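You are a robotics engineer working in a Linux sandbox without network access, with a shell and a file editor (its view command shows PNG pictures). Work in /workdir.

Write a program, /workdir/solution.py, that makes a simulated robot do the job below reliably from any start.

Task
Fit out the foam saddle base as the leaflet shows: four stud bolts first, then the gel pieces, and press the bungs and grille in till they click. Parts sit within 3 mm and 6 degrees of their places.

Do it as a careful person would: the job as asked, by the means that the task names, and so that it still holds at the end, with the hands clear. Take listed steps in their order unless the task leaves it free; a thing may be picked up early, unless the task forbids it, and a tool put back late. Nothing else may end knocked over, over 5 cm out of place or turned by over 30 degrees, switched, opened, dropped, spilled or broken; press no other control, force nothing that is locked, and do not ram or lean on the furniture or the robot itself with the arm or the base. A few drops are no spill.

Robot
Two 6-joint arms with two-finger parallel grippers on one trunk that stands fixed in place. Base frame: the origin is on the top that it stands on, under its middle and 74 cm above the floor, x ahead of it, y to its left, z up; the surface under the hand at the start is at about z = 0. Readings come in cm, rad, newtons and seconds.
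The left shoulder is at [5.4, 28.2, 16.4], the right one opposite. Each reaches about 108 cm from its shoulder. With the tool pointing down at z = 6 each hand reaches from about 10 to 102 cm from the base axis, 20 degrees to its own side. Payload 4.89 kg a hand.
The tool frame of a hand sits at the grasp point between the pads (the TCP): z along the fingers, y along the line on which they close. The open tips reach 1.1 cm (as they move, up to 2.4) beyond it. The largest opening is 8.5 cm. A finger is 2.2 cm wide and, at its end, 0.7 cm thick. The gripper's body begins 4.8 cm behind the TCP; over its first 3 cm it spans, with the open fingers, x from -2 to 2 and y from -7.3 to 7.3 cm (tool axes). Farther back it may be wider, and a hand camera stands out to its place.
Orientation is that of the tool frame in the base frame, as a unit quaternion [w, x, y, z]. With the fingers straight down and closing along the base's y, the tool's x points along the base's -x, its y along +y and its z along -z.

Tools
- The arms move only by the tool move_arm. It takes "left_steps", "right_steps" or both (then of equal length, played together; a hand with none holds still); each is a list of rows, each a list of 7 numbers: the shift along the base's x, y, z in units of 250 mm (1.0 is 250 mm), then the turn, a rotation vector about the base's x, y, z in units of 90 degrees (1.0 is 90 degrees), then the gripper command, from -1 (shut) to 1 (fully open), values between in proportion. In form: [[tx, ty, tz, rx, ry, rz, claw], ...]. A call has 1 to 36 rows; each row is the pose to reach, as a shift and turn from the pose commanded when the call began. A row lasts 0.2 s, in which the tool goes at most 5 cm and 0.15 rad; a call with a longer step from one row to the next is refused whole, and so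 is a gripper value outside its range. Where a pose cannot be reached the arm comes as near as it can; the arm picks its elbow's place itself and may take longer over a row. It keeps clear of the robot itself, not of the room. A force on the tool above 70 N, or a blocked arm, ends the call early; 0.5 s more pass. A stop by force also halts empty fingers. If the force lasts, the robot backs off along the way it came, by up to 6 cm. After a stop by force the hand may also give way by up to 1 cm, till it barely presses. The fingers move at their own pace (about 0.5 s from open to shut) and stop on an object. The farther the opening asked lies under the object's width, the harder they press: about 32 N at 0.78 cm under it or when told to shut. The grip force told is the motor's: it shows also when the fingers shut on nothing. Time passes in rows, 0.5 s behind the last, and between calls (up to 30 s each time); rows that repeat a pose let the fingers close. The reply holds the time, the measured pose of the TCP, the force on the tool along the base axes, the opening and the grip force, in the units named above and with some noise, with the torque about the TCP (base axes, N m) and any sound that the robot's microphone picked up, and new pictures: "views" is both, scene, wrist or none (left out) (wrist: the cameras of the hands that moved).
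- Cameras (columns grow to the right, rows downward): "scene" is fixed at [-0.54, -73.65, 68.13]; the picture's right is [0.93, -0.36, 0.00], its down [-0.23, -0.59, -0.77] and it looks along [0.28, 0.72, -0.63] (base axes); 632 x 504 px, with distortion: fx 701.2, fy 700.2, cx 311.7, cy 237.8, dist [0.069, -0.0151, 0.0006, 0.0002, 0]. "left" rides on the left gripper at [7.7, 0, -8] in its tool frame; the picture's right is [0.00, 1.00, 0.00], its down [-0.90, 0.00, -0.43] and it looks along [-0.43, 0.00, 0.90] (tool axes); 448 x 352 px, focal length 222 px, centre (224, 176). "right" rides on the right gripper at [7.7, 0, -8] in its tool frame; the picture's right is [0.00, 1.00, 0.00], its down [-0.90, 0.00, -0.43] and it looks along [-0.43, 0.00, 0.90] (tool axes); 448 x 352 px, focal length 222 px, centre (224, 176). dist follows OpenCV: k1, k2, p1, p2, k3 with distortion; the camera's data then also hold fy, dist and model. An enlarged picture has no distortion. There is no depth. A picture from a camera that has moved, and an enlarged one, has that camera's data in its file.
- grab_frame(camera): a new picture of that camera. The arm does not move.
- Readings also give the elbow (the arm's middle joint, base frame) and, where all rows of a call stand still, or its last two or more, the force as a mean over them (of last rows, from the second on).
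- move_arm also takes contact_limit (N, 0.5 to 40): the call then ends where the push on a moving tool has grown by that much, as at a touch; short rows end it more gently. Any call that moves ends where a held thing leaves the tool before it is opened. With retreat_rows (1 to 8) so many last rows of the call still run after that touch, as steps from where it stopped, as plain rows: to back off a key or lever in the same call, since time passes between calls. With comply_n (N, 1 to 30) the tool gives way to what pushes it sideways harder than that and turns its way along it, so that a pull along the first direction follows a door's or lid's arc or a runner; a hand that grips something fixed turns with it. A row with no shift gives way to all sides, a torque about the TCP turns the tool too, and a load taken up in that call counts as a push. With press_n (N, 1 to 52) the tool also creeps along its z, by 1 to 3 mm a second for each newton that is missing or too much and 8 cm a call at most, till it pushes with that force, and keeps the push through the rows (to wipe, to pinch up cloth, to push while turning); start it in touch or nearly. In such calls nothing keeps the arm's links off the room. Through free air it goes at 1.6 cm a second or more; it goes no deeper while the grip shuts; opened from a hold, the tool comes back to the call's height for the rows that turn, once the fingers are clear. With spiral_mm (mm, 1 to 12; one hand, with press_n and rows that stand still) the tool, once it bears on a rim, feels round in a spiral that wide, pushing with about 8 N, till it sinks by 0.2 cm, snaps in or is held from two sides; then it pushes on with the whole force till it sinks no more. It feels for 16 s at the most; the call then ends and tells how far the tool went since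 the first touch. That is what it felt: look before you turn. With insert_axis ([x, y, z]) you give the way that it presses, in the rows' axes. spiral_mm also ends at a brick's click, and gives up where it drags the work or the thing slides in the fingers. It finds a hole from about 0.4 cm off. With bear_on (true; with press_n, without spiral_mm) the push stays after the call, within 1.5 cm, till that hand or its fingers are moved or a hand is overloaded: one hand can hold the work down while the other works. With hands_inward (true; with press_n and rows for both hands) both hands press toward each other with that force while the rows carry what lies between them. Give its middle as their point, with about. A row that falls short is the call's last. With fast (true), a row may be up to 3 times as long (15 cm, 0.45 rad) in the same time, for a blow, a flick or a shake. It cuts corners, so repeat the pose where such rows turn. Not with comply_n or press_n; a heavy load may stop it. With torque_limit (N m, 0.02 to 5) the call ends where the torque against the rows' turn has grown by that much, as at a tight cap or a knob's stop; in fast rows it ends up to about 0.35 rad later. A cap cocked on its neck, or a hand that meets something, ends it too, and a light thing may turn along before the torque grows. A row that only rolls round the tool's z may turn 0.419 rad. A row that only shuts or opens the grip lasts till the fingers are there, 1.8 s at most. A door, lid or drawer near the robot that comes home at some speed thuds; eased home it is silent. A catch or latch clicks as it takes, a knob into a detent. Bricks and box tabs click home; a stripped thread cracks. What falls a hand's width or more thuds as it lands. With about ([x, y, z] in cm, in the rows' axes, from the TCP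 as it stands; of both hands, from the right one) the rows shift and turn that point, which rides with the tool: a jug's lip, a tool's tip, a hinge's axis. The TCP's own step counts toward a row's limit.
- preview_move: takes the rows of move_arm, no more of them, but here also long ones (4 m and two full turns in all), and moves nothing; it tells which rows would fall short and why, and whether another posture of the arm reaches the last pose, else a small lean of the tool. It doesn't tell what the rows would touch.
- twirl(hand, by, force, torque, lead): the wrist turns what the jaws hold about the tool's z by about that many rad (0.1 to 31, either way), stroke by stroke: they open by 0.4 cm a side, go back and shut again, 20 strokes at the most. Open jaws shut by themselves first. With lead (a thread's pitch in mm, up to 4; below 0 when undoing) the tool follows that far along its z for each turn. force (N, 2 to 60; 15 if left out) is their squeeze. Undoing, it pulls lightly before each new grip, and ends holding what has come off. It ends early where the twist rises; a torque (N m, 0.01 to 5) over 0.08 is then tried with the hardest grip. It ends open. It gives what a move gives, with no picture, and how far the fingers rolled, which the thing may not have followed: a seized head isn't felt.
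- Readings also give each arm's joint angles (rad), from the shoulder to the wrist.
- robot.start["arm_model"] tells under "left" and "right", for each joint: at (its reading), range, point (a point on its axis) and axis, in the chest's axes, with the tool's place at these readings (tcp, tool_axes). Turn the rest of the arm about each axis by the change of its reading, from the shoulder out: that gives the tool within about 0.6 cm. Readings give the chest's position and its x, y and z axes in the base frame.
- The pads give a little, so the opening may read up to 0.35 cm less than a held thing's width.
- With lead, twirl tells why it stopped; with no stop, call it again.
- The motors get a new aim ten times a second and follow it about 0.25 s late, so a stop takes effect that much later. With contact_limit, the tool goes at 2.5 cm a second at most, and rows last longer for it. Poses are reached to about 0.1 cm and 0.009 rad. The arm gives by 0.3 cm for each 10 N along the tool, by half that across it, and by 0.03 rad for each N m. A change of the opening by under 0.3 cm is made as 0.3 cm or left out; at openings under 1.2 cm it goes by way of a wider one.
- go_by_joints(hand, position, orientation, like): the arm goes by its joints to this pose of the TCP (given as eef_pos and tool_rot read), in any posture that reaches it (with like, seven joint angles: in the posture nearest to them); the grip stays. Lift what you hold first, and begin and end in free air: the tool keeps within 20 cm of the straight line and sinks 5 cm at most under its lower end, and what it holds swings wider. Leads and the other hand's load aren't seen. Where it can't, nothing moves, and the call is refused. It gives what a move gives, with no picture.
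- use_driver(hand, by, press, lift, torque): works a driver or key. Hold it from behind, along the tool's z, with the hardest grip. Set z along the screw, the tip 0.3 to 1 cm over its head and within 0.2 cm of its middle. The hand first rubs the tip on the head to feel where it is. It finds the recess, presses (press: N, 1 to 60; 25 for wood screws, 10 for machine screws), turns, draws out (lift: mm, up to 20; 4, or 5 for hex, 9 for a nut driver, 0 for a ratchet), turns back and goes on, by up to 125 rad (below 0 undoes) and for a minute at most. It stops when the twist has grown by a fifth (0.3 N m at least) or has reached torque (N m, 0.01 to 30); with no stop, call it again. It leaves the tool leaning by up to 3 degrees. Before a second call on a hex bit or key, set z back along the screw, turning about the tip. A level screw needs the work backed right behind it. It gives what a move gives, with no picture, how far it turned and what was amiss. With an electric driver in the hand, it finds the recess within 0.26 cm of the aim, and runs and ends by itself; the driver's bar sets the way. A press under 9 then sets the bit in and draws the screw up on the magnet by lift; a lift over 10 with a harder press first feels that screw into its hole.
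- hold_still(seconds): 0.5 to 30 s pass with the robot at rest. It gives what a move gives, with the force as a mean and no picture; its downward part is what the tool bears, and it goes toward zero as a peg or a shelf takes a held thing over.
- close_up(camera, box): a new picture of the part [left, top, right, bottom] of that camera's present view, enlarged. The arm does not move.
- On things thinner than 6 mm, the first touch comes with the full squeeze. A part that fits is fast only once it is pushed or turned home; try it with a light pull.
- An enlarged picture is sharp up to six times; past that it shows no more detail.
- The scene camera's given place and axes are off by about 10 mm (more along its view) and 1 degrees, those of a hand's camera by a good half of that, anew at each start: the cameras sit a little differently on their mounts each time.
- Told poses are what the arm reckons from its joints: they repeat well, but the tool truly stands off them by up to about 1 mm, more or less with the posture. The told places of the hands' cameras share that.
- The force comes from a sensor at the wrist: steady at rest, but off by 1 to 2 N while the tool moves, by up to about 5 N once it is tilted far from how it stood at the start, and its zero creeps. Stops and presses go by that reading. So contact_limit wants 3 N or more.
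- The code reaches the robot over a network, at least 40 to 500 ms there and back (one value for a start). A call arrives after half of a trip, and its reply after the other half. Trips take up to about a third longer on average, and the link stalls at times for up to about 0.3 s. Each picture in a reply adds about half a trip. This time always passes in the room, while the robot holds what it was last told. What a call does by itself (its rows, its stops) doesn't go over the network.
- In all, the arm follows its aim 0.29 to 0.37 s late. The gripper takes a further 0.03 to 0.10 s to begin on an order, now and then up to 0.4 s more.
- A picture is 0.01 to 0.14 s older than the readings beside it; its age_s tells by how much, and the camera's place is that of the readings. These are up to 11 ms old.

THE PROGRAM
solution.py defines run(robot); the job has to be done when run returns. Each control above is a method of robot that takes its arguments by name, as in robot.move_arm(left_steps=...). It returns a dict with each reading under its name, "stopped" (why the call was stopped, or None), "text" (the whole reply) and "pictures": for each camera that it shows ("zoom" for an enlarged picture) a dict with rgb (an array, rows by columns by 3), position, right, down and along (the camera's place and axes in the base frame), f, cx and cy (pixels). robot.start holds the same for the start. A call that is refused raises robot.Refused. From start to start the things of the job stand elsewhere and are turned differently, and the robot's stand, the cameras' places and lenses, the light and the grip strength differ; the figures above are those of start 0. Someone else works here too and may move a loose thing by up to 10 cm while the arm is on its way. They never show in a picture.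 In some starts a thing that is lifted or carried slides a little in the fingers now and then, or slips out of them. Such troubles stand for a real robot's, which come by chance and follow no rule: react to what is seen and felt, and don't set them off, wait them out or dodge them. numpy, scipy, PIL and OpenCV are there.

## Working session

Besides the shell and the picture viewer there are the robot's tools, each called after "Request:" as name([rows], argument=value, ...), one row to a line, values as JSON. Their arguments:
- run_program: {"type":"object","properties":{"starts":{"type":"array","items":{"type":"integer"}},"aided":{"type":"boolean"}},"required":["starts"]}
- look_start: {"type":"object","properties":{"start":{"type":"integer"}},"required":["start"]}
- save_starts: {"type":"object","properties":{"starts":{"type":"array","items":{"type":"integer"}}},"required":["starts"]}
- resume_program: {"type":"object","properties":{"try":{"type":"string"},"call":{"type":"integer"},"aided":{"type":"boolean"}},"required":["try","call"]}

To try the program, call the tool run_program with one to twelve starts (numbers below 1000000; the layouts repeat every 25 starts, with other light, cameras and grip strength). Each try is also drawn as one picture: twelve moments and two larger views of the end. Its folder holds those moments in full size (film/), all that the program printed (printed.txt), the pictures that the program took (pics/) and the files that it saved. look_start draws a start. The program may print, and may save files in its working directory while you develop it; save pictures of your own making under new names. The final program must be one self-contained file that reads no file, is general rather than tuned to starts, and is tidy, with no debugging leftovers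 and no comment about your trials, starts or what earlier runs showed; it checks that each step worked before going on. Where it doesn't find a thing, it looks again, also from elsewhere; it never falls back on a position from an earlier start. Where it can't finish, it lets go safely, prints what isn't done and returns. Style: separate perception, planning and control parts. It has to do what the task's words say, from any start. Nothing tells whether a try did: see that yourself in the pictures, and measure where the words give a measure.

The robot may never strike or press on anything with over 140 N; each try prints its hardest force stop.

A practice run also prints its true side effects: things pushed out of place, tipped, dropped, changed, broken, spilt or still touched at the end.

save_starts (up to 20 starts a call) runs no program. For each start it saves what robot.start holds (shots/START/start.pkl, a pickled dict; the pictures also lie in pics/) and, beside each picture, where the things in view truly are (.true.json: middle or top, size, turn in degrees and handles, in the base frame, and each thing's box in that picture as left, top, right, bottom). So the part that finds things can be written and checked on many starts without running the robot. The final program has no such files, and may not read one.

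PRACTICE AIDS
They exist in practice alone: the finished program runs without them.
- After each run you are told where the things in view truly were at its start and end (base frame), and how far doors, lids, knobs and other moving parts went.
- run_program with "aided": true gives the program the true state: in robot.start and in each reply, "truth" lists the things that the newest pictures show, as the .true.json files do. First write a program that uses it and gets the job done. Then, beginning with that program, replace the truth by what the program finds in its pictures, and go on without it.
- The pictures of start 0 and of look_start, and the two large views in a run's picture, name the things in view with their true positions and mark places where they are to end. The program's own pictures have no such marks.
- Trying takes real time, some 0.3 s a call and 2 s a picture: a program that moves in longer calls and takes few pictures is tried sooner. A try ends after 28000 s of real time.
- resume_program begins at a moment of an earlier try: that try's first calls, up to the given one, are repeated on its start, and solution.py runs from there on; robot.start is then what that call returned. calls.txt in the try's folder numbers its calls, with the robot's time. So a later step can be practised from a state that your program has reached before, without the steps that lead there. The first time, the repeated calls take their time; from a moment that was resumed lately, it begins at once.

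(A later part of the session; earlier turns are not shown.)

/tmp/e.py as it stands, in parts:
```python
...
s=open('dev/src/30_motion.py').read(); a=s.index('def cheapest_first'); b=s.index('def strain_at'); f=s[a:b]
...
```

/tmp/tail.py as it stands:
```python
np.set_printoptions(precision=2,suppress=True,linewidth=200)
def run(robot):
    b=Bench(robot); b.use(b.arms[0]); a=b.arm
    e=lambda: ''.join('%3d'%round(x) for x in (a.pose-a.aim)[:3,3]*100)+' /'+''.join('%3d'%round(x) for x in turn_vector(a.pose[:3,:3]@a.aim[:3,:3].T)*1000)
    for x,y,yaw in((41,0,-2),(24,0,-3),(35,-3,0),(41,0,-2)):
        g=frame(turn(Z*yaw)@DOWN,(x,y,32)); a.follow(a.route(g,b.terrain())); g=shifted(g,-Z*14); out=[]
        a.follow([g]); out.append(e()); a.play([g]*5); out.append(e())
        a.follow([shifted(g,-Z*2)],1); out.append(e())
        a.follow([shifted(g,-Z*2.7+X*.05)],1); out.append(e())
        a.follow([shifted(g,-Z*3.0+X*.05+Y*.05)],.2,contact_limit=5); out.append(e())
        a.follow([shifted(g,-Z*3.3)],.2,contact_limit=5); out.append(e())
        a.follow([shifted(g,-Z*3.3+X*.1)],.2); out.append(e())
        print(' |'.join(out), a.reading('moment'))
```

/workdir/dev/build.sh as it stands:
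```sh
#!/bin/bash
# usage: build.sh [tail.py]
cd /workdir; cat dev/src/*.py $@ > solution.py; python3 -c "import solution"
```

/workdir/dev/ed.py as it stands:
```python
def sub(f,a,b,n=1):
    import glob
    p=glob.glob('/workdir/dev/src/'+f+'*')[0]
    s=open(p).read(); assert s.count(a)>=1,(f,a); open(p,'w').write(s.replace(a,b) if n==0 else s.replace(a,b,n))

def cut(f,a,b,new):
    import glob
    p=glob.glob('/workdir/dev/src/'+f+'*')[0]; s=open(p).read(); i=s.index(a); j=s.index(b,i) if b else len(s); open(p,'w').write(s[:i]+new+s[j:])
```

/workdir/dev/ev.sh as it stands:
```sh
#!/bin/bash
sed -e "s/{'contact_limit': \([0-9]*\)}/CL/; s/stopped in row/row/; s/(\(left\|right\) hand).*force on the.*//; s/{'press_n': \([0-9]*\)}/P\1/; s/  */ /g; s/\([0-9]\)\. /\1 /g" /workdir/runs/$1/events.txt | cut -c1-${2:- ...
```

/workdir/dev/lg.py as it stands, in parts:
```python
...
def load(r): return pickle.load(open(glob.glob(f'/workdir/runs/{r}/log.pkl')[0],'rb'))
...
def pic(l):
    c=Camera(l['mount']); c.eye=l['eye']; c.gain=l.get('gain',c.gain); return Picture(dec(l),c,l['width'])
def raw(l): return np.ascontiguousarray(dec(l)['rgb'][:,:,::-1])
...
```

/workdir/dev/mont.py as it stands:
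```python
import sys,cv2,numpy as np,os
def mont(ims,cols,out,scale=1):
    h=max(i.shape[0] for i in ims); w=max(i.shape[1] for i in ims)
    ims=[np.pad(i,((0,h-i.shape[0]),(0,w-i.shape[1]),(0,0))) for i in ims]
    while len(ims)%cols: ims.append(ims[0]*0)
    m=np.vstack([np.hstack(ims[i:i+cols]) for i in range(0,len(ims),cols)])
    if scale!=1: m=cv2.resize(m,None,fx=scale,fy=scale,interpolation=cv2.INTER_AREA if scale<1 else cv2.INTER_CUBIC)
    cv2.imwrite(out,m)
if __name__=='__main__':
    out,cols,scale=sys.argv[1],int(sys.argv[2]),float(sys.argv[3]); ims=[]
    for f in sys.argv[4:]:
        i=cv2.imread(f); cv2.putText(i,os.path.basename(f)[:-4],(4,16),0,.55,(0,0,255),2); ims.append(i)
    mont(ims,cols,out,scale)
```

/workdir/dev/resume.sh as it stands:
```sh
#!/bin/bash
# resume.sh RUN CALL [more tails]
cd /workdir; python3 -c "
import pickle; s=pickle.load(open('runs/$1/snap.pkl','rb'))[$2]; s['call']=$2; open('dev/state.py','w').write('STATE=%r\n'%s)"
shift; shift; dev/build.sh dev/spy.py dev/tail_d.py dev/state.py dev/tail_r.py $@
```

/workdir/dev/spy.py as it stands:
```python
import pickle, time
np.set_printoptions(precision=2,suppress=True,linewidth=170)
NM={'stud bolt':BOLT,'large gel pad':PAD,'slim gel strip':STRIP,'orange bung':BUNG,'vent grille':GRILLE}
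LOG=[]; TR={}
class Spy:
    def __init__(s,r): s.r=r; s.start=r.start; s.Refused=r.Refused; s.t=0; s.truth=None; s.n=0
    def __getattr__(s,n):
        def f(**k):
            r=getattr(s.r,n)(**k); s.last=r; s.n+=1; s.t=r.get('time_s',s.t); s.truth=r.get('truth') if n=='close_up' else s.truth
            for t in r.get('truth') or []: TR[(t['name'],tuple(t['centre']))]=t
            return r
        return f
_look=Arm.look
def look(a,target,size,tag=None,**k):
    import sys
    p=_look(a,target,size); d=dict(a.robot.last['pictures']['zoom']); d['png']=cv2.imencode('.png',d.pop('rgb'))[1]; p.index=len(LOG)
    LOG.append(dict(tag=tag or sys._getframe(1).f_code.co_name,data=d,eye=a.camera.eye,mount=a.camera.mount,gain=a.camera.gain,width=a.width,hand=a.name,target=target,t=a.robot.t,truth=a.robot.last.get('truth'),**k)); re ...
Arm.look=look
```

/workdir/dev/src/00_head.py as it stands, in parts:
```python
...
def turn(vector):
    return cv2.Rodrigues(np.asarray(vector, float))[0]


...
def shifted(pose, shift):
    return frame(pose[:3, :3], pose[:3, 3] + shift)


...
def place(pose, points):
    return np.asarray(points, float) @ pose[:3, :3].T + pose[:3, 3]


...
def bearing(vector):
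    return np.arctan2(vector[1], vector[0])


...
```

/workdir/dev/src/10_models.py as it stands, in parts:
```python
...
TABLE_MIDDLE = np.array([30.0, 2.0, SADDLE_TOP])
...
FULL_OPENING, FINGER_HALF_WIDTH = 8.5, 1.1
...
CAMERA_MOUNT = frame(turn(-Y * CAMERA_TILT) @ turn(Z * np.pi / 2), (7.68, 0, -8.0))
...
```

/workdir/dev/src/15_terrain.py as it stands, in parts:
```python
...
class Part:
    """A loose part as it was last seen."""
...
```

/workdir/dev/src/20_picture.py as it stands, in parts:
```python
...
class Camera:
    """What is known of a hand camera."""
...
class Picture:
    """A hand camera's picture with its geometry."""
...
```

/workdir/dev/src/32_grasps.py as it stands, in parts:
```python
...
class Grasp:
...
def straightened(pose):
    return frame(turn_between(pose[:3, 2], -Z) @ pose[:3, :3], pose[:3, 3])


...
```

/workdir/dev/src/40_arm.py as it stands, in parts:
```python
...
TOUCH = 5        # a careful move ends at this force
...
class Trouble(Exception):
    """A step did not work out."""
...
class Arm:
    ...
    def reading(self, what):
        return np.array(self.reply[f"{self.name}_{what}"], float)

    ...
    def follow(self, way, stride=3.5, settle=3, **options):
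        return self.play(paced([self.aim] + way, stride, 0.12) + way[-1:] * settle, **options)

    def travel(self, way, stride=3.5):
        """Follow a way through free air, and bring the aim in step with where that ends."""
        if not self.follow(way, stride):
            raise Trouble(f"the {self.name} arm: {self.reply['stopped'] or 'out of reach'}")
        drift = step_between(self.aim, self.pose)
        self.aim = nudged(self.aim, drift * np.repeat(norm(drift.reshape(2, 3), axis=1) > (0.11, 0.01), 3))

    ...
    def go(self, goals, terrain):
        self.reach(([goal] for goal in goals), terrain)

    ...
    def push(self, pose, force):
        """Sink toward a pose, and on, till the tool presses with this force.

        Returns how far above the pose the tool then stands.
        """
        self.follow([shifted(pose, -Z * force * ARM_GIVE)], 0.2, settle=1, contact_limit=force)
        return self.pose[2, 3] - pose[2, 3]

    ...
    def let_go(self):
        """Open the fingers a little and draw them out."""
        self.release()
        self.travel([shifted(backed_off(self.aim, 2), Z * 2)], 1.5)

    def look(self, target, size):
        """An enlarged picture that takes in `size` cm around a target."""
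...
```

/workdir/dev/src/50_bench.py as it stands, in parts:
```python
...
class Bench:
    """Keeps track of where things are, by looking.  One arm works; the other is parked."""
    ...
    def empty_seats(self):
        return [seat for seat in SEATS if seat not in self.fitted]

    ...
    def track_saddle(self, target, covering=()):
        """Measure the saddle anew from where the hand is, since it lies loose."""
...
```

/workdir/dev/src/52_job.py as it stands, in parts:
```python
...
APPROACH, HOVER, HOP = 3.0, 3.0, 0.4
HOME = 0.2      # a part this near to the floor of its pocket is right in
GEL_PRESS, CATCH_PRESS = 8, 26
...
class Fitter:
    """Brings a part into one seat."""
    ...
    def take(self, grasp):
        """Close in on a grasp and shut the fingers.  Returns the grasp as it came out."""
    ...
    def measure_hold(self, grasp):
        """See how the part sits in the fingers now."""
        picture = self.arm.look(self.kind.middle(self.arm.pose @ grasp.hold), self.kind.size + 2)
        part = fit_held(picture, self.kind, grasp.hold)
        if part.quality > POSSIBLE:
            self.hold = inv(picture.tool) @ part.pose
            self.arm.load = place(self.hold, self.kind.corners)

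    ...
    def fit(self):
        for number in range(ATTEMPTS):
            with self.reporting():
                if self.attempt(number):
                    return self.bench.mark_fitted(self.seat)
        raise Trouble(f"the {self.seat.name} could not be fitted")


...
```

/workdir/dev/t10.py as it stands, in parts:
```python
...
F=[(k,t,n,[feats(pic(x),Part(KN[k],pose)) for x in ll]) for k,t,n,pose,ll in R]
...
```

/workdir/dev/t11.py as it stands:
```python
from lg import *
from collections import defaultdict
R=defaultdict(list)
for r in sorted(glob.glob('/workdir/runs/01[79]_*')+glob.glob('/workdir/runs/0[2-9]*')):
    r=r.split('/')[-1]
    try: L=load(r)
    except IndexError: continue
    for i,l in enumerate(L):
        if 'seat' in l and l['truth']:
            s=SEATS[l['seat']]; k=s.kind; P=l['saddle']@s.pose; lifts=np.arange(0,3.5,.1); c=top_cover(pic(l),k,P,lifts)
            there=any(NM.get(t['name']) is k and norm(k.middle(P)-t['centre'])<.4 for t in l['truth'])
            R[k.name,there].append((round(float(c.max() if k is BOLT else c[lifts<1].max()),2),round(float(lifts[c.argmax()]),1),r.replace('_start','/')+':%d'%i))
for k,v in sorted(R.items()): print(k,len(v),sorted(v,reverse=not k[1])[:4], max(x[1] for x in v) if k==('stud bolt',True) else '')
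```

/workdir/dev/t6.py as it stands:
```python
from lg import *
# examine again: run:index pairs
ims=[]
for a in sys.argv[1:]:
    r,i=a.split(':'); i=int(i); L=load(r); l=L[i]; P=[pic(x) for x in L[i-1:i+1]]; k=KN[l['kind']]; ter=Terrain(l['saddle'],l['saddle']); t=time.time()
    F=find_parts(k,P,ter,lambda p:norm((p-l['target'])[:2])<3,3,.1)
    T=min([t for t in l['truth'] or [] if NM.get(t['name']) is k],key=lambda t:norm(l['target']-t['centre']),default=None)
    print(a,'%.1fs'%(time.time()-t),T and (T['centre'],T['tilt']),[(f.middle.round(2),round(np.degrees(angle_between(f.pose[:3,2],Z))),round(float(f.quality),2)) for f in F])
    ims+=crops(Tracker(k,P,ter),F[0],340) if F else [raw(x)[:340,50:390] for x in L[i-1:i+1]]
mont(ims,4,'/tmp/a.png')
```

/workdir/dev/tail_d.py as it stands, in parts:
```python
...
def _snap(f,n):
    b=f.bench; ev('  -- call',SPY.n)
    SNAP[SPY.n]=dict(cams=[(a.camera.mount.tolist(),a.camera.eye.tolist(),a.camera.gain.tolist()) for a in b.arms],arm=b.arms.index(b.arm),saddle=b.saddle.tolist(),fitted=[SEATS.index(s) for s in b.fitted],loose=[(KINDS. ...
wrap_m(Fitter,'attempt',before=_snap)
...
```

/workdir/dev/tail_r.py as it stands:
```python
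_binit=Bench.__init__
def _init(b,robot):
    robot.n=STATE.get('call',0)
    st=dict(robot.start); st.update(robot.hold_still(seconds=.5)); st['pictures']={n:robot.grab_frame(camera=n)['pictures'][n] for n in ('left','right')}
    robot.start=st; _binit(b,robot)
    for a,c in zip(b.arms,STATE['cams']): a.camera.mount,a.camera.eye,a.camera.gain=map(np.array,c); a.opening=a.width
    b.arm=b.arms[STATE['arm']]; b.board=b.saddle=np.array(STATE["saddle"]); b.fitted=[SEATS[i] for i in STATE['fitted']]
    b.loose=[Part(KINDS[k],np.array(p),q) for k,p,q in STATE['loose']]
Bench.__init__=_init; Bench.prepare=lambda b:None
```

```bash
cd /workdir/dev; cp -r src /workdir/dev/src_024; cat > e1.py <<'E'
from ed import sub,cut
sub('10','(7.68, 0, -8.0))','(7.69, 0, -8.02))')
sub('20','''    def __init__(self, mount):
        self.mount = mount        # its told pose on the tool
''','''    def __init__(self):
''')
sub('20','inv(camera.mount)','inv(CAMERA_MOUNT)')
sub('40','self.pose @ self.camera.mount @','self.pose @ CAMERA_MOUNT @')
cut('40','        self.aim, self.opening = self.pose, FULL_OPENING','    def reading','''        self.camera = Camera()
        self.lens = Picture(robot.start["pictures"][name], self.camera, self.width)
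        self.bias = self.bias_shown_by(self.lens)
        self.aim, self.opening = self.pose, FULL_OPENING
        self.load = np.empty((0, 3))    # points of the held part, in the tool frame
        self.parted_at = TABLE_MIDDLE   # where the part in work was last known to be
        self.clicks = 0                 # heard so far

''')
sub('40','''    @property
    def pose(self):''','''    def bias_shown_by(self, picture):
        """How far the tool's position reading is off from where its camera is told to be."""
        return self.reading("eef_pos") - picture.tool[:3, 3]

    @property
    def pose(self):''')
sub('40','self.reading("eef_pos"))\n\n    @property\n    def width','self.reading("eef_pos") - self.bias)\n\n    @property\n    def width')
sub('40','''        return Picture(reply["pictures"]["zoom"], self.camera, self.width)''','''        picture = Picture(reply["pictures"]["zoom"], self.camera, self.width)
        bias = self.bias_shown_by(picture)
        self.aim, self.bias = shifted(self.aim, self.bias - bias), bias
        return picture''')
E
python3 e1.py; sed -i 's/mount=a.camera.mount,/bias=a.bias,aim=a.aim,/' spy.py; sed -i 's/a.camera.mount.tolist()/0/' tail_d.py; sed -i 's/a.camera.mount,a.camera.eye/_,a.camera.eye/' tail_r.py; sed -i "s/Camera(l\['mount'\])/Camera()/" lg.py; grep -n "mount" fake.py tail_*.py t6.py t8.py t9.py t10.py t11.py | cut -c1-120
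cat > tail_e.py <<'E'
class Done(Exception): pass
def _peck(self,homes,short):
    arm=self.arm; b=self.bench; rng=np.random.default_rng(1); goal=inv(b.saddle)@homes[0]@self.hold; out=[]
    arm.travel([shifted(arm.aim,Z*2),shifted(homes[0],Z*4)],1)
    E=lambda:(arm.pose-arm.aim)[:2,3]
    for i in range(12):
        h0=self.hold; self.measure_hold(Grasp(None,h0,0,0,0))
        t=min([t for t in SPY.truth if t['name']=='orange bung'],key=lambda t:norm(t['centre']-arm.pose[:3,3]))
        out.append('tilt%d bias%s err%s'%(t['tilt'],arm.bias[:2],E()))
        if t['tilt']>6: break
        s0=b.saddle; b.track_saddle(place(b.saddle@goal,Z),Part(self.kind,arm.pose@self.hold).solids)
        home=b.saddle@goal@inv(self.hold)
        arm.travel([shifted(home,Z*1.4)],1); out[-1]+='%s mv%s'%(E(),((b.saddle-s0)@goal)[:2,3])
        arm.follow([shifted(home,Z*.7)],.2); h=arm.pose[2,3]-home[2,3]; F=arm.reading('wrist_force')
        out[-1]+=' h%.2f F%.0f/%.0f'%(h,norm(F[:2]),F[2])
        if h<.85: arm.follow([shifted(home,Z*.1)],.2); F=arm.reading('wrist_force'); out[-1]+=' h%.2f F%.0f/%.0f'%(arm.pose[2,3]-home[2,3],norm(F[:2]),F[2])
        arm.travel([shifted(home,Z*2),shifted(home,np.r_[rng.normal(0,2,2),5]),shifted(home,Z*4)],1.5)
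    print('\n'.join(out))
    raise Done
Fitter.peck=_peck
Fitter.set_down=lambda s,g:None
def _run(robot):
    b=Bench(robot)
    with suppress(Done): Fitter(b,b.empty_seats[0]).fit()
E
cd ..; dev/resume.sh 024_start144 308 dev/tail_e.py
```

```text
tail_a.py:15:    p=a.look(target,size); LOG.append(dict(tag=tag,data=a.robot.last['pictures']['zoom'],eye=a.eye,mount=a.
tail_m.py:8:    print('mount',arm.camera.mount[:3,3],b.arms[1].camera.mount[:3,3])
```

Request:
resume_program(try="024_start144", call=308, aided=true)

```text
start 144: the program ran to its end; ended at 701 s after 99 calls; force stops 0; side effects: gel bung1 is still touched; picture: runs/029_start144/film.png
truly, at the start (base frame, cm): stud bolt middle [17.6, 15.0, 2.4], turned 68.0 degrees; stud bolt middle [16.8, 25.8, 2.4], turned 46.0 degrees; stud bolt middle [29.0, 19.0, 3.6], turned -90.0 degrees; stud bolt middle [29.0, 24.0, 3.6], turned -90.0 degrees; large gel pad middle [16.7, -11.9, 1.5], turned -69.0 degrees; large gel pad middle [22.3, -28.1, 2.0], turned -154.0 degrees; slim gel strip middle [40.9, -14.7, 2.0], turned 3.0 degrees; slim gel strip middle [37.9, -28.0, 2.0], turned 125.0 degrees; orange bung middle [38.4, 14.0, 2.0], turned -66.0 degrees; orange bung middle [39.0, 24.5, 2.0], turned -36.0 degrees; vent grille middle [47.2, 15.7, 2.0], turned 43.0 degrees; gel leaflet middle [63.1, -0.4, 13.3], turned -89.0 degrees; foam saddle base middle [36.2, 0.0, 5.2], turned -90.0 degrees; yellow cloth middle [37.6, 48.2, 1.8], its own corners [[26.0, 44.4, 0.1], [35.1, 47.7, 0.1], [49.4, 57.6, 0.1], [38.7, 43.6, 5.5]], 21% lying open; gel work board middle [35.5, 0.0, 2.3], turned -90.0 degrees
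truly, at the end (base frame, cm): stud bolt middle [45.9, -0.5, 4.0], turned 106.0 degrees; stud bolt middle [41.7, -0.4, 4.0], turned 101.0 degrees; large gel pad middle [28.7, 5.2, 7.3], turned -92.0 degrees; large gel pad middle [28.3, -5.2, 7.3], turned -92.0 degrees; slim gel strip middle [36.2, 3.5, 7.3], turned 63.0 degrees; slim gel strip middle [36.0, -3.9, 7.3], turned -66.0 degrees; orange bung middle [38.4, 14.0, 2.0], turned -66.0 degrees; orange bung middle [45.9, -0.5, 11.4], turned -164.0 degrees; vent grille middle [47.2, 15.7, 2.0], turned 43.0 degrees; foam saddle base middle [36.0, -0.2, 5.2], turned -92.0 degrees; gel leaflet middle [63.1, -0.4, 13.3], turned -89.0 degrees; gel work board middle [35.5, 0.0, 2.3], turned -90.0 degrees
tilt1 bias[0.11 0.01] err[-0.03  0.01][-0.    0.03] mv[-0.01 -0.02] h0.78 F0/1 h0.44 F3/9
tilt1 bias[0.09 0.02] err[-0.03  0.  ][0. 0.] mv[ 0.   -0.03] h0.79 F1/2 h0.44 F3/9
tilt1 bias[0.11 0.04] err[-0.05 -0.02][-0.07 -0.02] mv[-0.03 -0.02] h0.75 F1/1 h0.46 F3/8
tilt1 bias[0.13 0.04] err[-0.03 -0.03][-0.04 -0.01] mv[-0.03 -0.03] h0.80 F1/2 h0.42 F3/8
tilt1 bias[0.13 0.  ] err[-0.01 -0.04][0.   0.01] mv[-0.01  0.03] h0.79 F1/1 h0.44 F2/8
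tilt1 bias[0.12 0.01] err[-0.02 -0.02][ 0.   -0.02] mv[-0.   -0.07] h0.77 F1/1 h0.42 F3/8
tilt1 bias[0.11 0.03] err[-0.03 -0.07][-0.02 -0.  ] mv[-0.01 -0.06] h0.76 F0/2 h0.44 F3/8
tilt1 bias[0.12 0.01] err[-0.03 -0.05][-0.04 -0.05] mv[ 0.02 -0.01] h0.76 F1/1 h0.45 F3/8
tilt1 bias[0.1 0. ] err[-0.06  0.  ][-0.03  0.01] mv[-0.01 -0.05] h0.79 F1/2 h0.45 F2/8
tilt1 bias[0.11 0.01] err[-0.03 -0.01][-0.01 -0.01] mv[-0.03 -0.03] h0.77 F1/1 h0.44 F2/8
tilt1 bias[0.12 0.  ] err[ 0.01 -0.05][-0.01  0.  ] mv[-0.01 -0.03] h0.81 F1/2 h0.44 F3/9
tilt1 bias[0.13 0.  ] err[ 0.02 -0.03][ 0.01 -0.05] mv[-0.01 -0.08] h0.78 F1/1 h0.45 F3/8
t 701 cpu 3 pics 30 previews [0, 4]
```

```bash
cd /workdir/dev
cat > e1.py <<'E'
from ed import sub,cut
cut('52','            if self.peck([shifted(home','    def set_down','''            homes = [shifted(home, above[:3, :3] @ (x, y, 0) * (1, 1, 0)) for x, y in offsets]
            home = self.peck(homes, max(short, self.kind.catch - PROBE))
            if home is not None:
                return self.leave_at(home)
            way = [above, straightened(above)]
        raise Trouble("the part does not go in")

    def peck(self, homes, short):
        """Sink gently toward each of these poses in turn.  Returns the one where the part enters."""
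        arm, height = self.arm, -self.seat.pose[2, 3]
        way = [shifted(homes[0], Z * (arm.aim[2, 3] - homes[0][2, 3]))]
        for home in homes:
            arm.travel(way + [shifted(home, Z * (height + HOP))], 1)
            free = arm.follow([shifted(home, Z * short)], 0.2, contact_limit=TOUCH)
            height = arm.pose[2, 3] - home[2, 3]
            if free or height < self.kind.guided:
                return home
            way = [shifted(home, Z * (height + HOP))]
        return None

    def leave_at(self, home):
        """Let the part go.  One that would tip over at the mouth is pressed through first."""
        if self.kind.caught_at_mouth:
            self.arm.push(home, CATCH_PRESS)
            if not self.clicked:
                self.arm.travel([shifted(self.arm.aim, Z * APPROACH)], 1)
                raise Trouble("the part does not click")
        self.arm.let_go()

''')
sub('52','GEL_PRESS, CATCH_PRESS','PROBE = 0.3     # a catch lets a part this far in with hardly any force\nGEL_PRESS, CATCH_PRESS')
E
python3 e1.py; cd ..; dev/build.sh; cat runs/024_start145/printed.txt; cd dev; cat > t15.py <<'E'
from lg import *
import collections
Q=collections.defaultdict(list)
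for f in sorted(glob.glob('/workdir/runs/%s*/log.pkl'%sys.argv[1])):
    for i,e in enumerate(pickle.load(open(f,'rb'))):
        if e['tag']=='track_saddle' and 'sq' in e:
            Q[e.get('fitted',-1)].append(e['sq'])
            if e['sq']<.55: print(f[14:26],i,'%.2f'%e['sq'],e.get('fitted'),end=' | ')
print()
for k in sorted(Q): print(k,len(Q[k]),np.percentile(Q[k],[0,10,50]))
E
python3 t15.py 024
```

```text
front bung: the part does not go in; looking again
front bung: the part does not go in; looking again
front bung: the part does not go in; looking again
rear bung: the part goes in without a click; looking again
rear bung: the saddle base is not where it was; looking again
rear bung: the saddle base is not where it was; looking again
rear bung: the saddle base is not where it was; looking again
rear bung: the saddle base is not where it was; looking again
All parts are fitted.
tilts [0, 0, 0, 0, 0, 0, 0] clicks 3
t 1973 cpu 108 pics 222 previews [12, 181]
024_start145 147 0.08 None | 024_start145 148 0.34 None | 024_start145 158 0.20 None | 024_start145 159 0.41 None | 024_start145 169 0.24 None | 024_start145 170 0.45 None | 024_start145 191 0.20 None | 024_start145 192 0.43 None | 024_start145 202 0.26 None | 024_start145 203 0.46 9 | 024_start145 206 0.25 None | 
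-1 10 [0.082 0.184 0.259]
0 24 [0.902 0.914 0.954]
1 25 [0.951 0.959 0.967]
2 25 [0.772 0.788 0.856]
3 26 [0.842 0.852 0.896]
4 25 [0.93  0.938 0.963]
5 25 [0.851 0.917 0.959]
6 24 [0.799 0.886 0.937]
7 25 [0.811 0.821 0.888]
8 52 [0.771 0.793 0.854]
9 31 [0.465 0.824 0.875]
10 24 [0.733 0.789 0.843]
11 84 [0.775 0.841 0.905]
```

```bash
cd /workdir/dev; cat > t16.py <<'E'
from lg import *
L=load('024_start145'); ims=[]
for i in range(135,207):
    e=L[i]
    if e['tag']=='track_saddle' or ('sq' in e):
        sd=[t for t in e['truth'] if 'saddle' in t['name']][0]; s=e.get('saddle')
        print(i,e['tag'],'%.2f'%e.get('sq',0),sd['centre'],sd['yaw'],sd['tilt'],None if s is None else (s[:3,3]+1.2*s[:3,0],round(np.degrees(bearing(s[:3,0])),1)))
cv2.imwrite('/workdir/view/lost145.png',np.hstack([cv2.resize(raw(L[i]),(500,393)) for i in (147,158,159)]))
E
python3 t16.py; ../dev/ev.sh 024_start145 120 | awk '$2>=138 && $2<=160' | grep -v stock | tail -32
```

```text
135 track_saddle 0.87 [36.2, 0.4, 5.2] -90.0 0 (array([36.053,  0.557,  7.496]), np.float64(-0.1))
138 track_saddle 0.89 [36.2, 0.5, 5.2] -90.0 0 (array([36.052,  0.576,  7.499]), np.float64(-0.2))
147 track_saddle 0.08 [36.4, 0.0, 6.0] -87.0 5 None
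148 track_saddle 0.34 [36.4, 0.0, 6.0] -87.0 5 None
150 view 0.82 [36.4, 0.0, 6.0] -87.0 5 None
158 track_saddle 0.20 [36.4, 0.0, 6.0] -87.0 5 None
159 track_saddle 0.41 [36.4, 0.0, 6.0] -87.0 5 None
161 view 0.82 [36.3, 0.0, 6.0] -87.0 5 None
169 track_saddle 0.24 [36.3, 0.0, 6.0] -87.0 5 None
170 track_saddle 0.45 [36.3, 0.0, 6.0] -87.0 5 None
172 view 0.89 [36.3, 0.0, 6.0] -87.0 5 None
191 track_saddle 0.20 [36.3, 0.0, 6.0] -87.0 5 None
192 track_saddle 0.43 [36.3, 0.0, 6.0] -87.0 5 None
194 view 0.82 [36.3, 0.0, 6.0] -87.0 5 None
202 track_saddle 0.26 [36.3, 0.0, 6.0] -87.0 5 None
203 track_saddle 0.46 [36.3, 0.0, 6.0] -87.0 5 (array([35.539,  0.289,  7.502]), np.float64(4.6))
206 track_saddle 0.25 [36.4, -0.2, 5.2] -89.0 0 None
1436.2 138 play CL dz1.89 z9.95 [ 0 -4 0.] row 16 
1436.2 138 !! insert the part goes in without a click
1436.2 139 held q0.64 [-0.49 0.05 0.92] [-0.3 20.1 -0.3] err[-0.22 -0.35 -0.5 ] tilt7
1452.8 139 set down [ 39.8 -18.7 2 ] 1
1464.4 142 -- call 725
1473.2 144 examine left [ 39.3 -18.6 2 ] tilt 0 q0.92 err[0.01 0.15 0.03] tilt0
1482.3 145 pick w2.35 lean0 cost0.00 
1489.5 146 held q0.82 [-0.11 0.14 0.03] [-0.3 0.2 0 ] err[ 0.06 0.08 -0 ] tilt0
1489.5 148 !! track_saddle the saddle base is not where it was
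1489.5 149 held q0.81 [-0.11 0.14 0.03] [-0.6 0.2 0.2] err[ 0.06 0.08 -0 ] tilt0
1505.7 149 set down [ 39.9 -18.9 2 ] 0
1523.0 153 -- call 760
1531.3 155 examine left [ 39.9 -18.9 2 ] tilt 0 q0.85 err[ 0 0.1 -0.04] tilt0
1540.4 156 pick w2.35 lean0 cost0.00 
1548.2 157 held q0.92 [-0.09 0.14 -0.01] [-0.8 -0 -0.5] err[ 0.07 0.11 -0.05] tilt1
1548.2 159 !! track_saddle the saddle base is not where it was
1548.2 160 held q0.90 [-0.09 0.14 -0.01] [-0.7 0 -0.3] err[ 0.07 0.1 -0.05] tilt1
1565.7 160 set down [ 39.9 -18.9 2 ] 0
```

View /workdir/view/lost145.png

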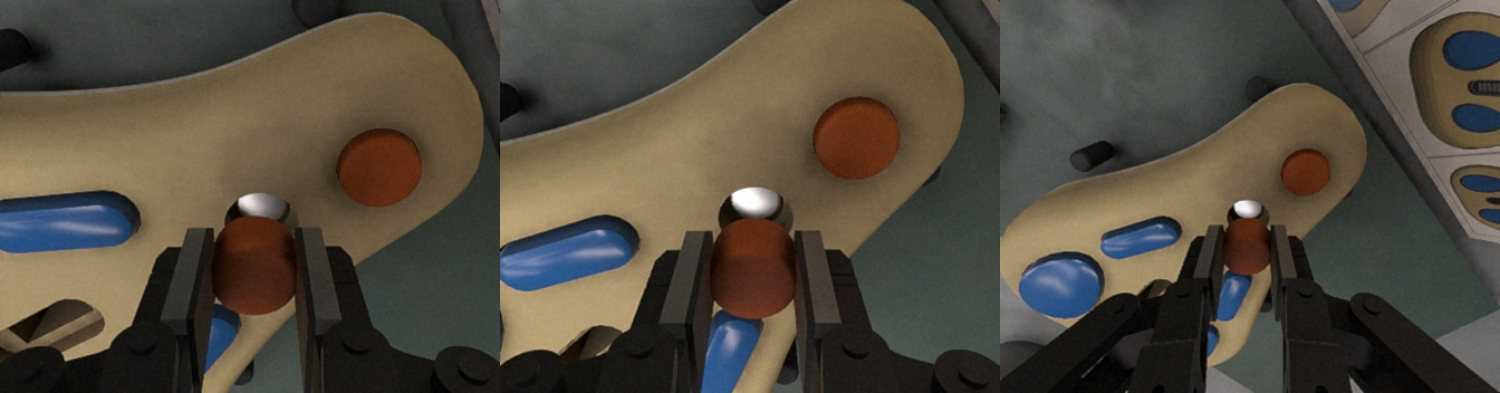

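```bash
cd /workdir/dev
cat > e1.py <<'E'
from ed import sub,cut
cut('52','    def leave_at','    def set_down','''    def leave_at(self, home):
        """Let the part go.  One that would tip over at the mouth is pressed through first."""
        arm = self.arm
        if self.kind.caught_at_mouth:
            meets_catch = arm.push(home, TOUCH) > HOME
            sinks_in = meets_catch and arm.push(home, CATCH_PRESS) < HOME
            if not (sinks_in or self.clicked):
                arm.travel([shifted(arm.aim, Z * APPROACH)], 1)
                raise Trouble("the part jams" if meets_catch else "the part finds no catch")
        arm.let_go()

''')
sub('52','CATCH_PRESS = 8, 26','CATCH_PRESS = 8, 30')
E
python3 e1.py
cat > tail_e.py <<'E'
class Done(Exception): pass
def _leave(self,home):
    arm=self.arm; b=self.bench; out=[]; hold0=self.hold
    for i in range(6):
        h1=arm.push(home,TOUCH); arm.follow([shifted(home,-Z*.4)],.2); h=arm.pose[2,3]-home[2,3]; F=arm.reading('wrist_force')
        arm.let_go(); arm.look(home[:3,3],10)
        t=min([t for t in SPY.truth if t['name']=='orange bung'],key=lambda t:norm(t['centre']-home[:3,3]))
        out.append('touch %.2f h%.2f F%.0f z%.1f t%d c%d'%(h1,h,F[2],t['centre'][2]-7.3,t['tilt'],b.clicks))
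        if t['tilt']>12 or norm((t['centre']-home[:3,3])[:2])>.6 or b.clicks: break
        g=shifted(home,Z*(t['centre'][2]-7.3)); arm.travel([shifted(g,Z)],1.5); gr=self.take(Grasp(g,hold0,3.2,2.38,0))
    print(' | '.join(out))
    raise Done
Fitter.leave_at=_leave
Fitter.set_down=lambda s,g:None
def _run(robot):
    b=Bench(robot)
    with suppress(Done): Fitter(b,b.empty_seats[0]).fit()
E
cd ..; dev/resume.sh 024_start144 308 dev/tail_e.py
```

```text
(no output)
```

Request:
resume_program(try="024_start144", call=308, aided=true)

```text
start 144: the program ran to its end; ended at 586 s after 33 calls; force stops 0; side effects: none; picture: runs/030_start144/film.png
truly, at the start (base frame, cm): stud bolt middle [17.6, 15.0, 2.4], turned 68.0 degrees; stud bolt middle [16.8, 25.8, 2.4], turned 46.0 degrees; stud bolt middle [29.0, 19.0, 3.6], turned -90.0 degrees; stud bolt middle [29.0, 24.0, 3.6], turned -90.0 degrees; large gel pad middle [16.7, -11.9, 1.5], turned -69.0 degrees; large gel pad middle [22.3, -28.1, 2.0], turned -154.0 degrees; slim gel strip middle [40.9, -14.7, 2.0], turned 3.0 degrees; slim gel strip middle [37.9, -28.0, 2.0], turned 125.0 degrees; orange bung middle [38.4, 14.0, 2.0], turned -66.0 degrees; orange bung middle [39.0, 24.5, 2.0], turned -36.0 degrees; vent grille middle [47.2, 15.7, 2.0], turned 43.0 degrees; gel leaflet middle [63.1, -0.4, 13.3], turned -89.0 degrees; foam saddle base middle [36.2, 0.0, 5.2], turned -90.0 degrees; yellow cloth middle [37.6, 48.2, 1.8], its own corners [[26.0, 44.4, 0.1], [35.1, 47.7, 0.1], [49.4, 57.6, 0.1], [38.7, 43.6, 5.5]], 21% lying open; gel work board middle [35.5, 0.0, 2.3], turned -90.0 degrees
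truly, at the end (base frame, cm): stud bolt middle [41.8, -0.1, 4.0], turned 104.0 degrees; large gel pad middle [28.7, 5.2, 7.3], turned -91.0 degrees; large gel pad middle [28.5, -5.2, 7.3], turned -91.0 degrees; slim gel strip middle [36.2, 3.6, 7.3], turned 64.0 degrees; slim gel strip middle [36.1, -3.7, 7.3], turned -65.0 degrees; orange bung middle [38.4, 14.0, 2.0], turned -66.0 degrees; orange bung middle [46.0, -0.1, 7.3], turned -163.0 degrees; vent grille middle [47.2, 15.7, 2.0], turned 43.0 degrees; foam saddle base middle [36.1, 0.0, 5.2], turned -90.0 degrees; gel leaflet middle [63.1, -0.4, 13.3], turned -89.0 degrees; gel work board middle [35.5, 0.0, 2.3], turned -90.0 degrees
touch 0.51 h-0.05 F8 z0.0 t1 c1
t 585 cpu 2 pics 7 previews [0, 4]
```

```bash
cd /workdir; sed -i 's/shifted(home,-Z\*.4)/shifted(home,-Z*.05)/' dev/tail_e.py; dev/resume.sh 024_start144 308 dev/tail_e.py
```

```text
(no output)
```

Request:
resume_program(try="024_start144", call=308, aided=true)

```text
start 144: the program ran to its end; ended at 634 s after 57 calls; force stops 0; side effects: none; picture: runs/031_start144/film.png
truly, at the start (base frame, cm): stud bolt middle [17.6, 15.0, 2.4], turned 68.0 degrees; stud bolt middle [16.8, 25.8, 2.4], turned 46.0 degrees; stud bolt middle [29.0, 19.0, 3.6], turned -90.0 degrees; stud bolt middle [29.0, 24.0, 3.6], turned -90.0 degrees; large gel pad middle [16.7, -11.9, 1.5], turned -69.0 degrees; large gel pad middle [22.3, -28.1, 2.0], turned -154.0 degrees; slim gel strip middle [40.9, -14.7, 2.0], turned 3.0 degrees; slim gel strip middle [37.9, -28.0, 2.0], turned 125.0 degrees; orange bung middle [38.4, 14.0, 2.0], turned -66.0 degrees; orange bung middle [39.0, 24.5, 2.0], turned -36.0 degrees;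 vent grille middle [47.2, 15.7, 2.0], turned 43.0 degrees; gel leaflet middle [63.1, -0.4, 13.3], turned -89.0 degrees; foam saddle base middle [36.2, 0.0, 5.2], turned -90.0 degrees; yellow cloth middle [37.6, 48.2, 1.8], its own corners [[26.0, 44.4, 0.1], [35.1, 47.7, 0.1], [49.4, 57.6, 0.1], [38.7, 43.6, 5.5]], 21% lying open; gel work board middle [35.5, 0.0, 2.3], turned -90.0 degrees
truly, at the end (base frame, cm): stud bolt middle [42.0, -0.2, 4.0], turned 101.0 degrees; large gel pad middle [29.1, 5.4, 7.3], turned -92.0 degrees; large gel pad middle [28.6, -4.9, 7.3], turned -93.0 degrees; slim gel strip middle [36.6, 3.6, 7.3], turned 62.0 degrees; slim gel strip middle [36.2, -3.7, 7.3], turned -66.0 degrees; orange bung middle [38.4, 14.0, 2.0], turned -66.0 degrees; orange bung middle [46.2, -0.4, 7.3], turned -165.0 degrees; vent grille middle [47.2, 15.7, 2.0], turned 43.0 degrees; foam saddle base middle [36.3, 0.0, 5.2], turned -92.0 degrees; gel work board middle [35.5, 0.0, 2.3], turned -90.0 degrees; gel leaflet middle [63.1, -0.4, 13.3], turned -89.0 degrees
front bung: the fingers did not close on the part; looking again
t 634 cpu 3 pics 8 previews [0, 8]
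```

```bash
cd /workdir; dev/ev.sh 031_start144 | tail -16; cd dev; python3 -c "
from lg import *
for e in load('031_start144')[5:]: print(e['tag'],[(t['centre'],t['tilt']) for t in e['truth'] if 'bung' in t['name']])"
```

```text
 533.4 -1 == front bung
 533.4 -1 -- call 311
 541.1 1 examine left [38.8 24.5 2.1] tilt 3 q0.88 err[-0.19 -0.05 0.05] tilt0
 549.5 2 pick w2.33 lean2 cost0.00 
 558.8 3 held q0.68 [-0.06 -0.03 0.08] [-0.4 1.3 -1.3] err[-0.14 0.03 -0.04] tilt3
 571.6 5 held q0.91 [-0.11 -0.03 0.01] [-0.6 0.3 -0.5] err[-0.14 0.01 -0.04] tilt0
 578.5 5 play CL dz0.83 z10.45 [ 0 -0 -1.] row 5 
 597.3 6 !! insert the fingers did not close on the part
 599.7 7 seated True err[-0.13 0.09 -0.5 ] tilt27
 610.7 7 play CL dz2.80 z11.22 [1 1 3.] row 8 
 621.0 7 play CL dz2.74 z11.16 [ 1 -0 3.] row 8 
 631.7 7 play CL dz2.07 z10.49 [-0 1 2.] row 11 
measure_hold [([38.4, 14.0, 2.0], 0), ([43.5, -0.2, 8.7], 0)]
_leave [([38.4, 14.0, 2.0], 0), ([46.0, -0.2, 7.9], 6)]
track_saddle [([38.4, 14.0, 2.0], 0), ([46.2, -0.5, 7.8], 27)]
```

```bash
cd /workdir; dev/build.sh; cat dev/src/26*; awk 'length>100' solution.py | wc -l; awk 'length>110' solution.py | wc -l; python3 - <<'E'
import ast,re,collections
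s=open('/workdir/solution.py').read(); t=ast.parse(s)
words=collections.Counter(re.findall(r'\w+',s))
names=set()
for n in ast.walk(t):
    if isinstance(n,(ast.FunctionDef,ast.ClassDef)): names.add(n.name)
    if isinstance(n,ast.Name) and isinstance(n.ctx,ast.Store): names.add(n.id)
    if isinstance(n,ast.Attribute) and isinstance(n.ctx,ast.Store): names.add(n.attr)
    if isinstance(n,ast.alias): names.add(n.asname or n.name)
print([n for n in names if words[n]<2])
E
python3 -m pyflakes solution.py 2>&1 | head
```

```text
def silhouette(picture, solids, pose, spacing=0.12):
    """Points on the outline of convex solids at a pose, their pixels and outward normals."""
    hulls = []
    for solid in solids:
        loop = hull_of(picture, pose, solid)
        corners = picture.project(place(pose, loop))
        sides = unit(np.roll(corners, -1, 0) - corners)
        hulls.append((loop, corners, np.c_[sides[:, 1], -sides[:, 0]]))
    outlines = []
    for loop, _, _ in hulls:
        points, directions = along_loop(loop, spacing)
        pixels = picture.project(place(pose, points))
        ahead = unit(picture.project(place(pose, points + 0.01 * directions)) - pixels)
        outer = np.ones(len(points), bool)
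        for other, corners, normals in hulls:
            if other is not loop:
                outer &= (pixels @ normals.T - (corners * normals).sum(1)).max(1) > 1
        outlines.append((points[outer], pixels[outer], np.c_[ahead[:, 1], -ahead[:, 0]][outer]))
    return [np.vstack(each) for each in zip(*outlines)]


class Tracker:
    """Fits the outline of one kind of part to a set of pictures."""

    def __init__(self, kind, pictures, terrain=None):
        self.kind, self.pictures, self.terrain = kind, pictures, terrain
        self.likeness = [likeness(p, kind.colour) for p in pictures]
        self.plain = [(p.rgb, 2.5 * grain(p)) for p in pictures]
        self.tinted = self.plain if kind.colour == "metal" else [(i, 0.06) for i in self.likeness]

    def visible(self, picture, points):
        seen = picture.shows(picture.project(points), picture.fingers)
        return seen & ~self.terrain.hides(points, picture.pose[:3, 3]) if self.terrain else seen

    def edges(self, pose, reach, images):
        found = []
        for picture, (image, floor) in zip(self.pictures, images):
            points, pixels, normals = silhouette(picture, self.kind.solids, pose)
            seen = self.visible(picture, place(pose, points))
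            span = np.clip(reach * picture.scale(pose[:3, 3]), 2, 60)
            found.append(Edges.search(picture, image, floor, span,
                                      points[seen], pixels[seen], normals[seen]))
        return found

    def filling(self, pose):
        """How much of the inside of the outline has the part's colour."""
        inside = place(pose, self.kind.core)
        samples = np.concatenate([
            read_image(image, picture.project(inside)[None])[0, self.visible(picture, inside)]
            for picture, image in zip(self.pictures, self.likeness)])
        return samples.mean() if len(samples) else 0.0

    def marking(self, pose):
        """Above 0 if the marks of the part's top show where they should, below if they don't."""
        edges = [loop_edges(p, pose, self.kind.marks, 0.1, 2, p.fingers) for p in self.pictures
                 if self.kind.marks and unit(p.pose[:3, 3] - pose[:3, 3]) @ pose[:3, 2] > 0.3]
        return agreement(pose, edges, 1.0) - 0.3 if edges else 0.0

    def fit(self, pose, slack, coarse=(), fine=(0.12, 0.08, 0.05)):
        """The part found near a pose; the reaches say how far each round looks, in cm."""
        expected, slack = pose, np.array(slack)
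        scale = np.median([p.scale(pose[:3, 3]) for p in self.pictures])
        for reaches, images in ((coarse, self.tinted), (fine, self.plain)):
            for reach in reaches:
                edges = self.edges(pose, reach, images)
                pose = fit_pose(pose, edges, max(reach * scale, 2) / 3, expected, slack)
        quality = agreement(pose, edges, 0.6 + 0.008 * scale) + 0.5 * self.marking(pose)
        return Part(self.kind, pose, float(quality * ramp(self.filling(pose), 0.15, 0.55)))


LYING_FLAT = (1, 1, 0.02, 0.001, 0.001, 0.5)   # how far a fit may shift and turn from its guess
LYING_ASKEW = (1, 1, 0.3, 0.1, 0.1, 0.5)
TUMBLED = (1, 1, 1, 0.3, 0.3, 0.3)
TUMBLES = Rotation.random(1500, random_state=0).as_matrix()


def resting_on(kind, pose, level):
    return shifted(pose, Z * (level - place(pose, kind.corners)[:, 2].min()))


def about_middle(kind, rotation, middle):
    return frame(rotation, middle - rotation[:, 2] * kind.height / 2)


def rest_turns(kind, yaw):
    """The ways in which a part may lie along a heading, the upright ones first."""
    if kind is BUNG:
        return [np.eye(3)] + [turn(Z * a) @ turn(Y * np.pi / 2) for a in np.arange(4) * np.pi / 4]
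    if kind is PAD:
        return [turn(Z * (yaw + way)) @ turn(X * roll) for roll in (0, np.pi) for way in (0, np.pi)]
    return [turn(Z * yaw) @ turn(X * roll * np.pi / 2) for roll in (0, 1, -1, 2)]


def lying_guesses(tracker, picture, pixels):
    """Poses, each with its slack, of a part that lies about flat and shows as this patch."""
    kind = tracker.kind
    z = tracker.terrain.under(picture, pixels.mean(0), kind.height / 2)[2]
    middle, yaw, length, width = footprint(picture, pixels, z)
    if not (-1.3 < length - kind.length < 2.2 and -1.2 < width - kind.width < 1.8):
        return []
    return product([resting_on(kind, about_middle(kind, rotation, middle), z - kind.height / 2)
                    for rotation in rest_turns(kind, yaw)], (LYING_FLAT, LYING_ASKEW))


def outline_match(tracker, shapes):
    """For each set of corners, how well the part's colour ends where their outline does."""
    ways, match = disc(1, 16), 0
    for picture, like in zip(tracker.pictures, tracker.likeness):
        pixels = picture.project(shapes)
        rim = np.take_along_axis(pixels, (pixels @ ways.T).argmax(1)[..., None], 1)
        for offset in (-0.5, -0.3, -0.15, 0.15, 0.3, 0.5):
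            around = rim + ways * offset * picture.scale(shapes[0, 0])
            match -= np.sign(offset) * read_image(like, around).sum(1)
    return match


def tumbled_guesses(tracker, picture, pixels):
    """The same for a part that may lean against something at any angle."""
    kind, terrain, guesses = tracker.kind, tracker.terrain, []
    centre = (pixels.min(0) + pixels.max(0)) / 2
    shapes = (kind.corners - Z * kind.height / 2) @ TUMBLES.transpose(0, 2, 1)
    for level in terrain.levels_near(terrain.under(picture, centre, kind.height)):
        middles = picture.on_level(centre, level - shapes[..., 2].min(1, keepdims=True))
        match = outline_match(tracker, shapes + middles[:, None])
        guesses += [(-match[i], about_middle(kind, TUMBLES[i], middles[i])) for i in np.argsort(-match)[:10]]
    return product([pose for pose in cheapest_first(guesses) if terrain.bears(Part(kind, pose))][:10], [TUMBLED])


def find_coloured(tracker, wanted, guesses):
    """Parts of a kind that stands out by its colour, at places where wanted(point) holds."""
    parts = []
    for picture, like in zip(tracker.pictures, tracker.likeness):
        scale = picture.table_scale
        brush = cv2.getStructuringElement(cv2.MORPH_ELLIPSE, (2 * int(0.2 * scale) + 1,) * 2)
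        for level in (0.5, 0.95, 0.15):
            mask = ((like > level) & ~picture.fingers).astype(np.uint8)
            mask = cv2.morphologyEx(mask, cv2.MORPH_CLOSE, brush)
            for pixels in blobs(cv2.morphologyEx(mask, cv2.MORPH_OPEN, brush), scale ** 2):
                middle = tracker.terrain.under(picture, pixels.mean(0), tracker.kind.height / 2)
                known = any(norm(middle - p.middle) < 1.8 and p.quality > 0.75 for p in parts)
                if wanted(middle) and not known:
                    parts += [tracker.fit(pose, slack, (0.6, 0.4, 0.3, 0.2), (0.2, 0.12, 0.08, 0.05))
                              for pose, slack in guesses(tracker, picture, pixels)]
    return parts


def edge_field(picture):
    """Edge direction as a doubled angle, at most 1 long however strong the edge is."""
    dx, dy = (cv2.Sobel(picture.rgb, cv2.CV_32F, *order) / 8 for order in ((1, 0), (0, 1)))
    blur = 0.07 * picture.table_scale
    doubled = cv2.GaussianBlur(np.dstack([(dx * dx - dy * dy).sum(2), 2 * (dx * dy).sum(2)]),
                               (0, 0), blur)
    energy = cv2.GaussianBlur((dx * dx + dy * dy).sum(2), (0, 0), blur) + (3 * grain(picture)) ** 2
    return (doubled[..., 0] + 1j * doubled[..., 1]) / energy * ~picture.fingers


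def glints(picture, metal, terrain):
    """Places where something small and colourless stands out from its surroundings."""
    scale = picture.table_scale
    around = cv2.medianBlur(picture.rgb.astype(np.uint8), min(2 * int(2.2 * scale) + 1, 201))
    mask = (norm(picture.rgb - around, axis=2) > 22) & (metal > 0.5) & ~picture.fingers
    return [terrain.under(picture, pixel, lift) for pixels in blobs(mask, 0.12 * scale ** 2)
            for pixel in pixels[len(pixels) // 8::max(int(scale ** 2), len(pixels) // 4)]
            for lift in (0.6, 2.3, 4.5)]


def standing_stances(levels):
    """Rotations and middle heights of a bolt that stands on its tip on one of these levels."""
    return [(np.eye(3), level + BOLT.height / 2) for level in {min(z, BOARD_TOP) for z in levels}]


def fallen_stances(levels):
    """The same for a bolt that stands on its head, lies, or leans over a step or in a bore."""
    stances = []
    for level in levels:
        leans = [(BOLT_REST_TILT, 0.65)]
        if any(0.5 < other - level < 1.5 for other in levels):
            leans += [(105, 1.4), (65, 1.3)]
        if level == SADDLE_TOP - POCKET_DEPTH:
            leans += [(53, 0.7), (39, 1.1)]
        stances += [(turn(X * np.pi), level + BOLT.height / 2)]
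        stances += [(turn(Z * yaw) @ turn(Y * np.radians(tilt)), level + height)
                    for tilt, height in leans for yaw in np.radians(range(0, 360, 9))]
    return stances


def slide_bolt(views, pose, shifts):
    """Of these shifts of a bolt, the one that best matches the views, with its score."""
    sums, weights = np.zeros((2, 2, len(shifts)))
    standing = pose[2, 2] > 0.9
    for picture, edges, metal in views:
        points, pixels, normals = silhouette(picture, BOLT.solids[:2 - standing], pose, 0.3)
        cores = place(pose, [BOLT.grip, Z * 2])
        slide = picture.project(cores[0] + shifts) - picture.project(cores[0])
        at = (np.r_[pixels, picture.project(cores)] + slide[:, None]).round().astype(int)
        inside = ((at >= 0) & (at < picture.size)).all(2)
        rows, columns = at[..., 1] * inside, at[..., 0] * inside
        match = (edges[rows, columns] * inside)[:, :-2] * (normals @ (1, -1j)) ** 2
        for i, piece in enumerate((points[:, 2] >= 4, points[:, 2] < 4)):
            sums[i] += match[:, piece].real.sum(1) * (0.3 + 0.7 * metal[rows, columns][:, i - 2])
            weights[i] += inside[:, :-2][:, piece].sum(1)
    scores = (sums / (weights + 8))[:2 - standing].min(0)
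    return scores.max(), shifted(pose, shifts[scores.argmax()])


def swivel_bolt(views, pose):
    """The best match, with its score, among small turns and shifts of a bolt."""
    shifts = np.array(list(product(np.linspace(-0.15, 0.15, 7), np.linspace(-0.15, 0.15, 7), (-0.1, 0, 0.1))))
    angles = [0] if pose[2, 2] > 0.9 else np.linspace(-0.08, 0.08, 5)
    turned = [about_middle(BOLT, pose[:3, :3] @ turn((a, b, 0)), BOLT.middle(pose))
              for a, b in product(angles, repeat=2)]
    return max((slide_bolt(views, each, shifts) for each in turned), key=lambda match: match[0])


def find_bolts(tracker, wanted, stances):
    """Bolts, found by sliding their outline over the edges around each glint."""
    terrain, cell, guesses = tracker.terrain, 3.0, []
    views = [(p, edge_field(p), metal) for p, metal in zip(tracker.pictures, tracker.likeness)]
    cells = {tuple(np.round(spot[:2] / cell)) for picture, _, metal in views
             for spot in glints(picture, metal, terrain) if wanted(spot)}
    shifts = at_height(list(product(np.arange(-cell / 2, cell / 2, 0.15), repeat=2)), 0)
    for spot in (np.r_[np.array(index) * cell, 0] for index in sorted(cells)):
        corners = spot + shifts[::21] + Z * (terrain.height(spot) + 2)
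        near = [view for view in views if tracker.visible(view[0], corners).any()]
        scored = [slide_bolt(near, about_middle(BOLT, rotation, spot + Z * height), shifts)
                  for rotation, height in stances(terrain.levels_near(spot))]
        scored = [(score, pose, near) for score, pose in scored
                  if score > 0.1 and terrain.bears(Part(BOLT, pose))]
        guesses += sorted(scored, key=lambda guess: -guess[0])[:3]
    parts = []
    for _, pose, near in sorted(guesses, key=lambda guess: -guess[0])[:25]:
        score, pose = swivel_bolt(near, pose)
        tilt = 0.003 if abs(pose[2, 2]) > 0.9 else 0.03
        fit = tracker.fit(pose, (0.5, 0.5, 0.1, tilt, tilt, 0.01))
        parts.append(replace(fit, quality=(fit.quality + score) / 2))
    return parts


def find_parts(kind, pictures, terrain, wanted, count, least):
    """Up to `count` parts of a kind at places where wanted(point) holds, the surest first."""
    def best_of(fits, quality):
        kept = []
        for part in sorted(fits, key=lambda p: -p.quality - 0.04 * p.upright):
            if (part.quality > quality and wanted(part.middle) and terrain.bears(part)
                    and not any(map(part.overlaps, kept))):
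                kept.append(part)
        return kept[:count]

    tracker = Tracker(kind, pictures, terrain)
    find, usual, unusual = ((find_bolts, standing_stances, fallen_stances) if kind is BOLT
                            else (find_coloured, lying_guesses, tumbled_guesses))
    fits = find(tracker, wanted, usual)
    sure = best_of(fits, 0.45 if kind is BOLT else 2.7 * least)
    if len(sure) < count:
        fits += find(tracker, lambda point: wanted(point) and all(
            norm(point - part.middle) > 2 for part in sure), unusual)
    return best_of(fits, least)


27
2
['run']
python3.13: No module named pyflakes
```

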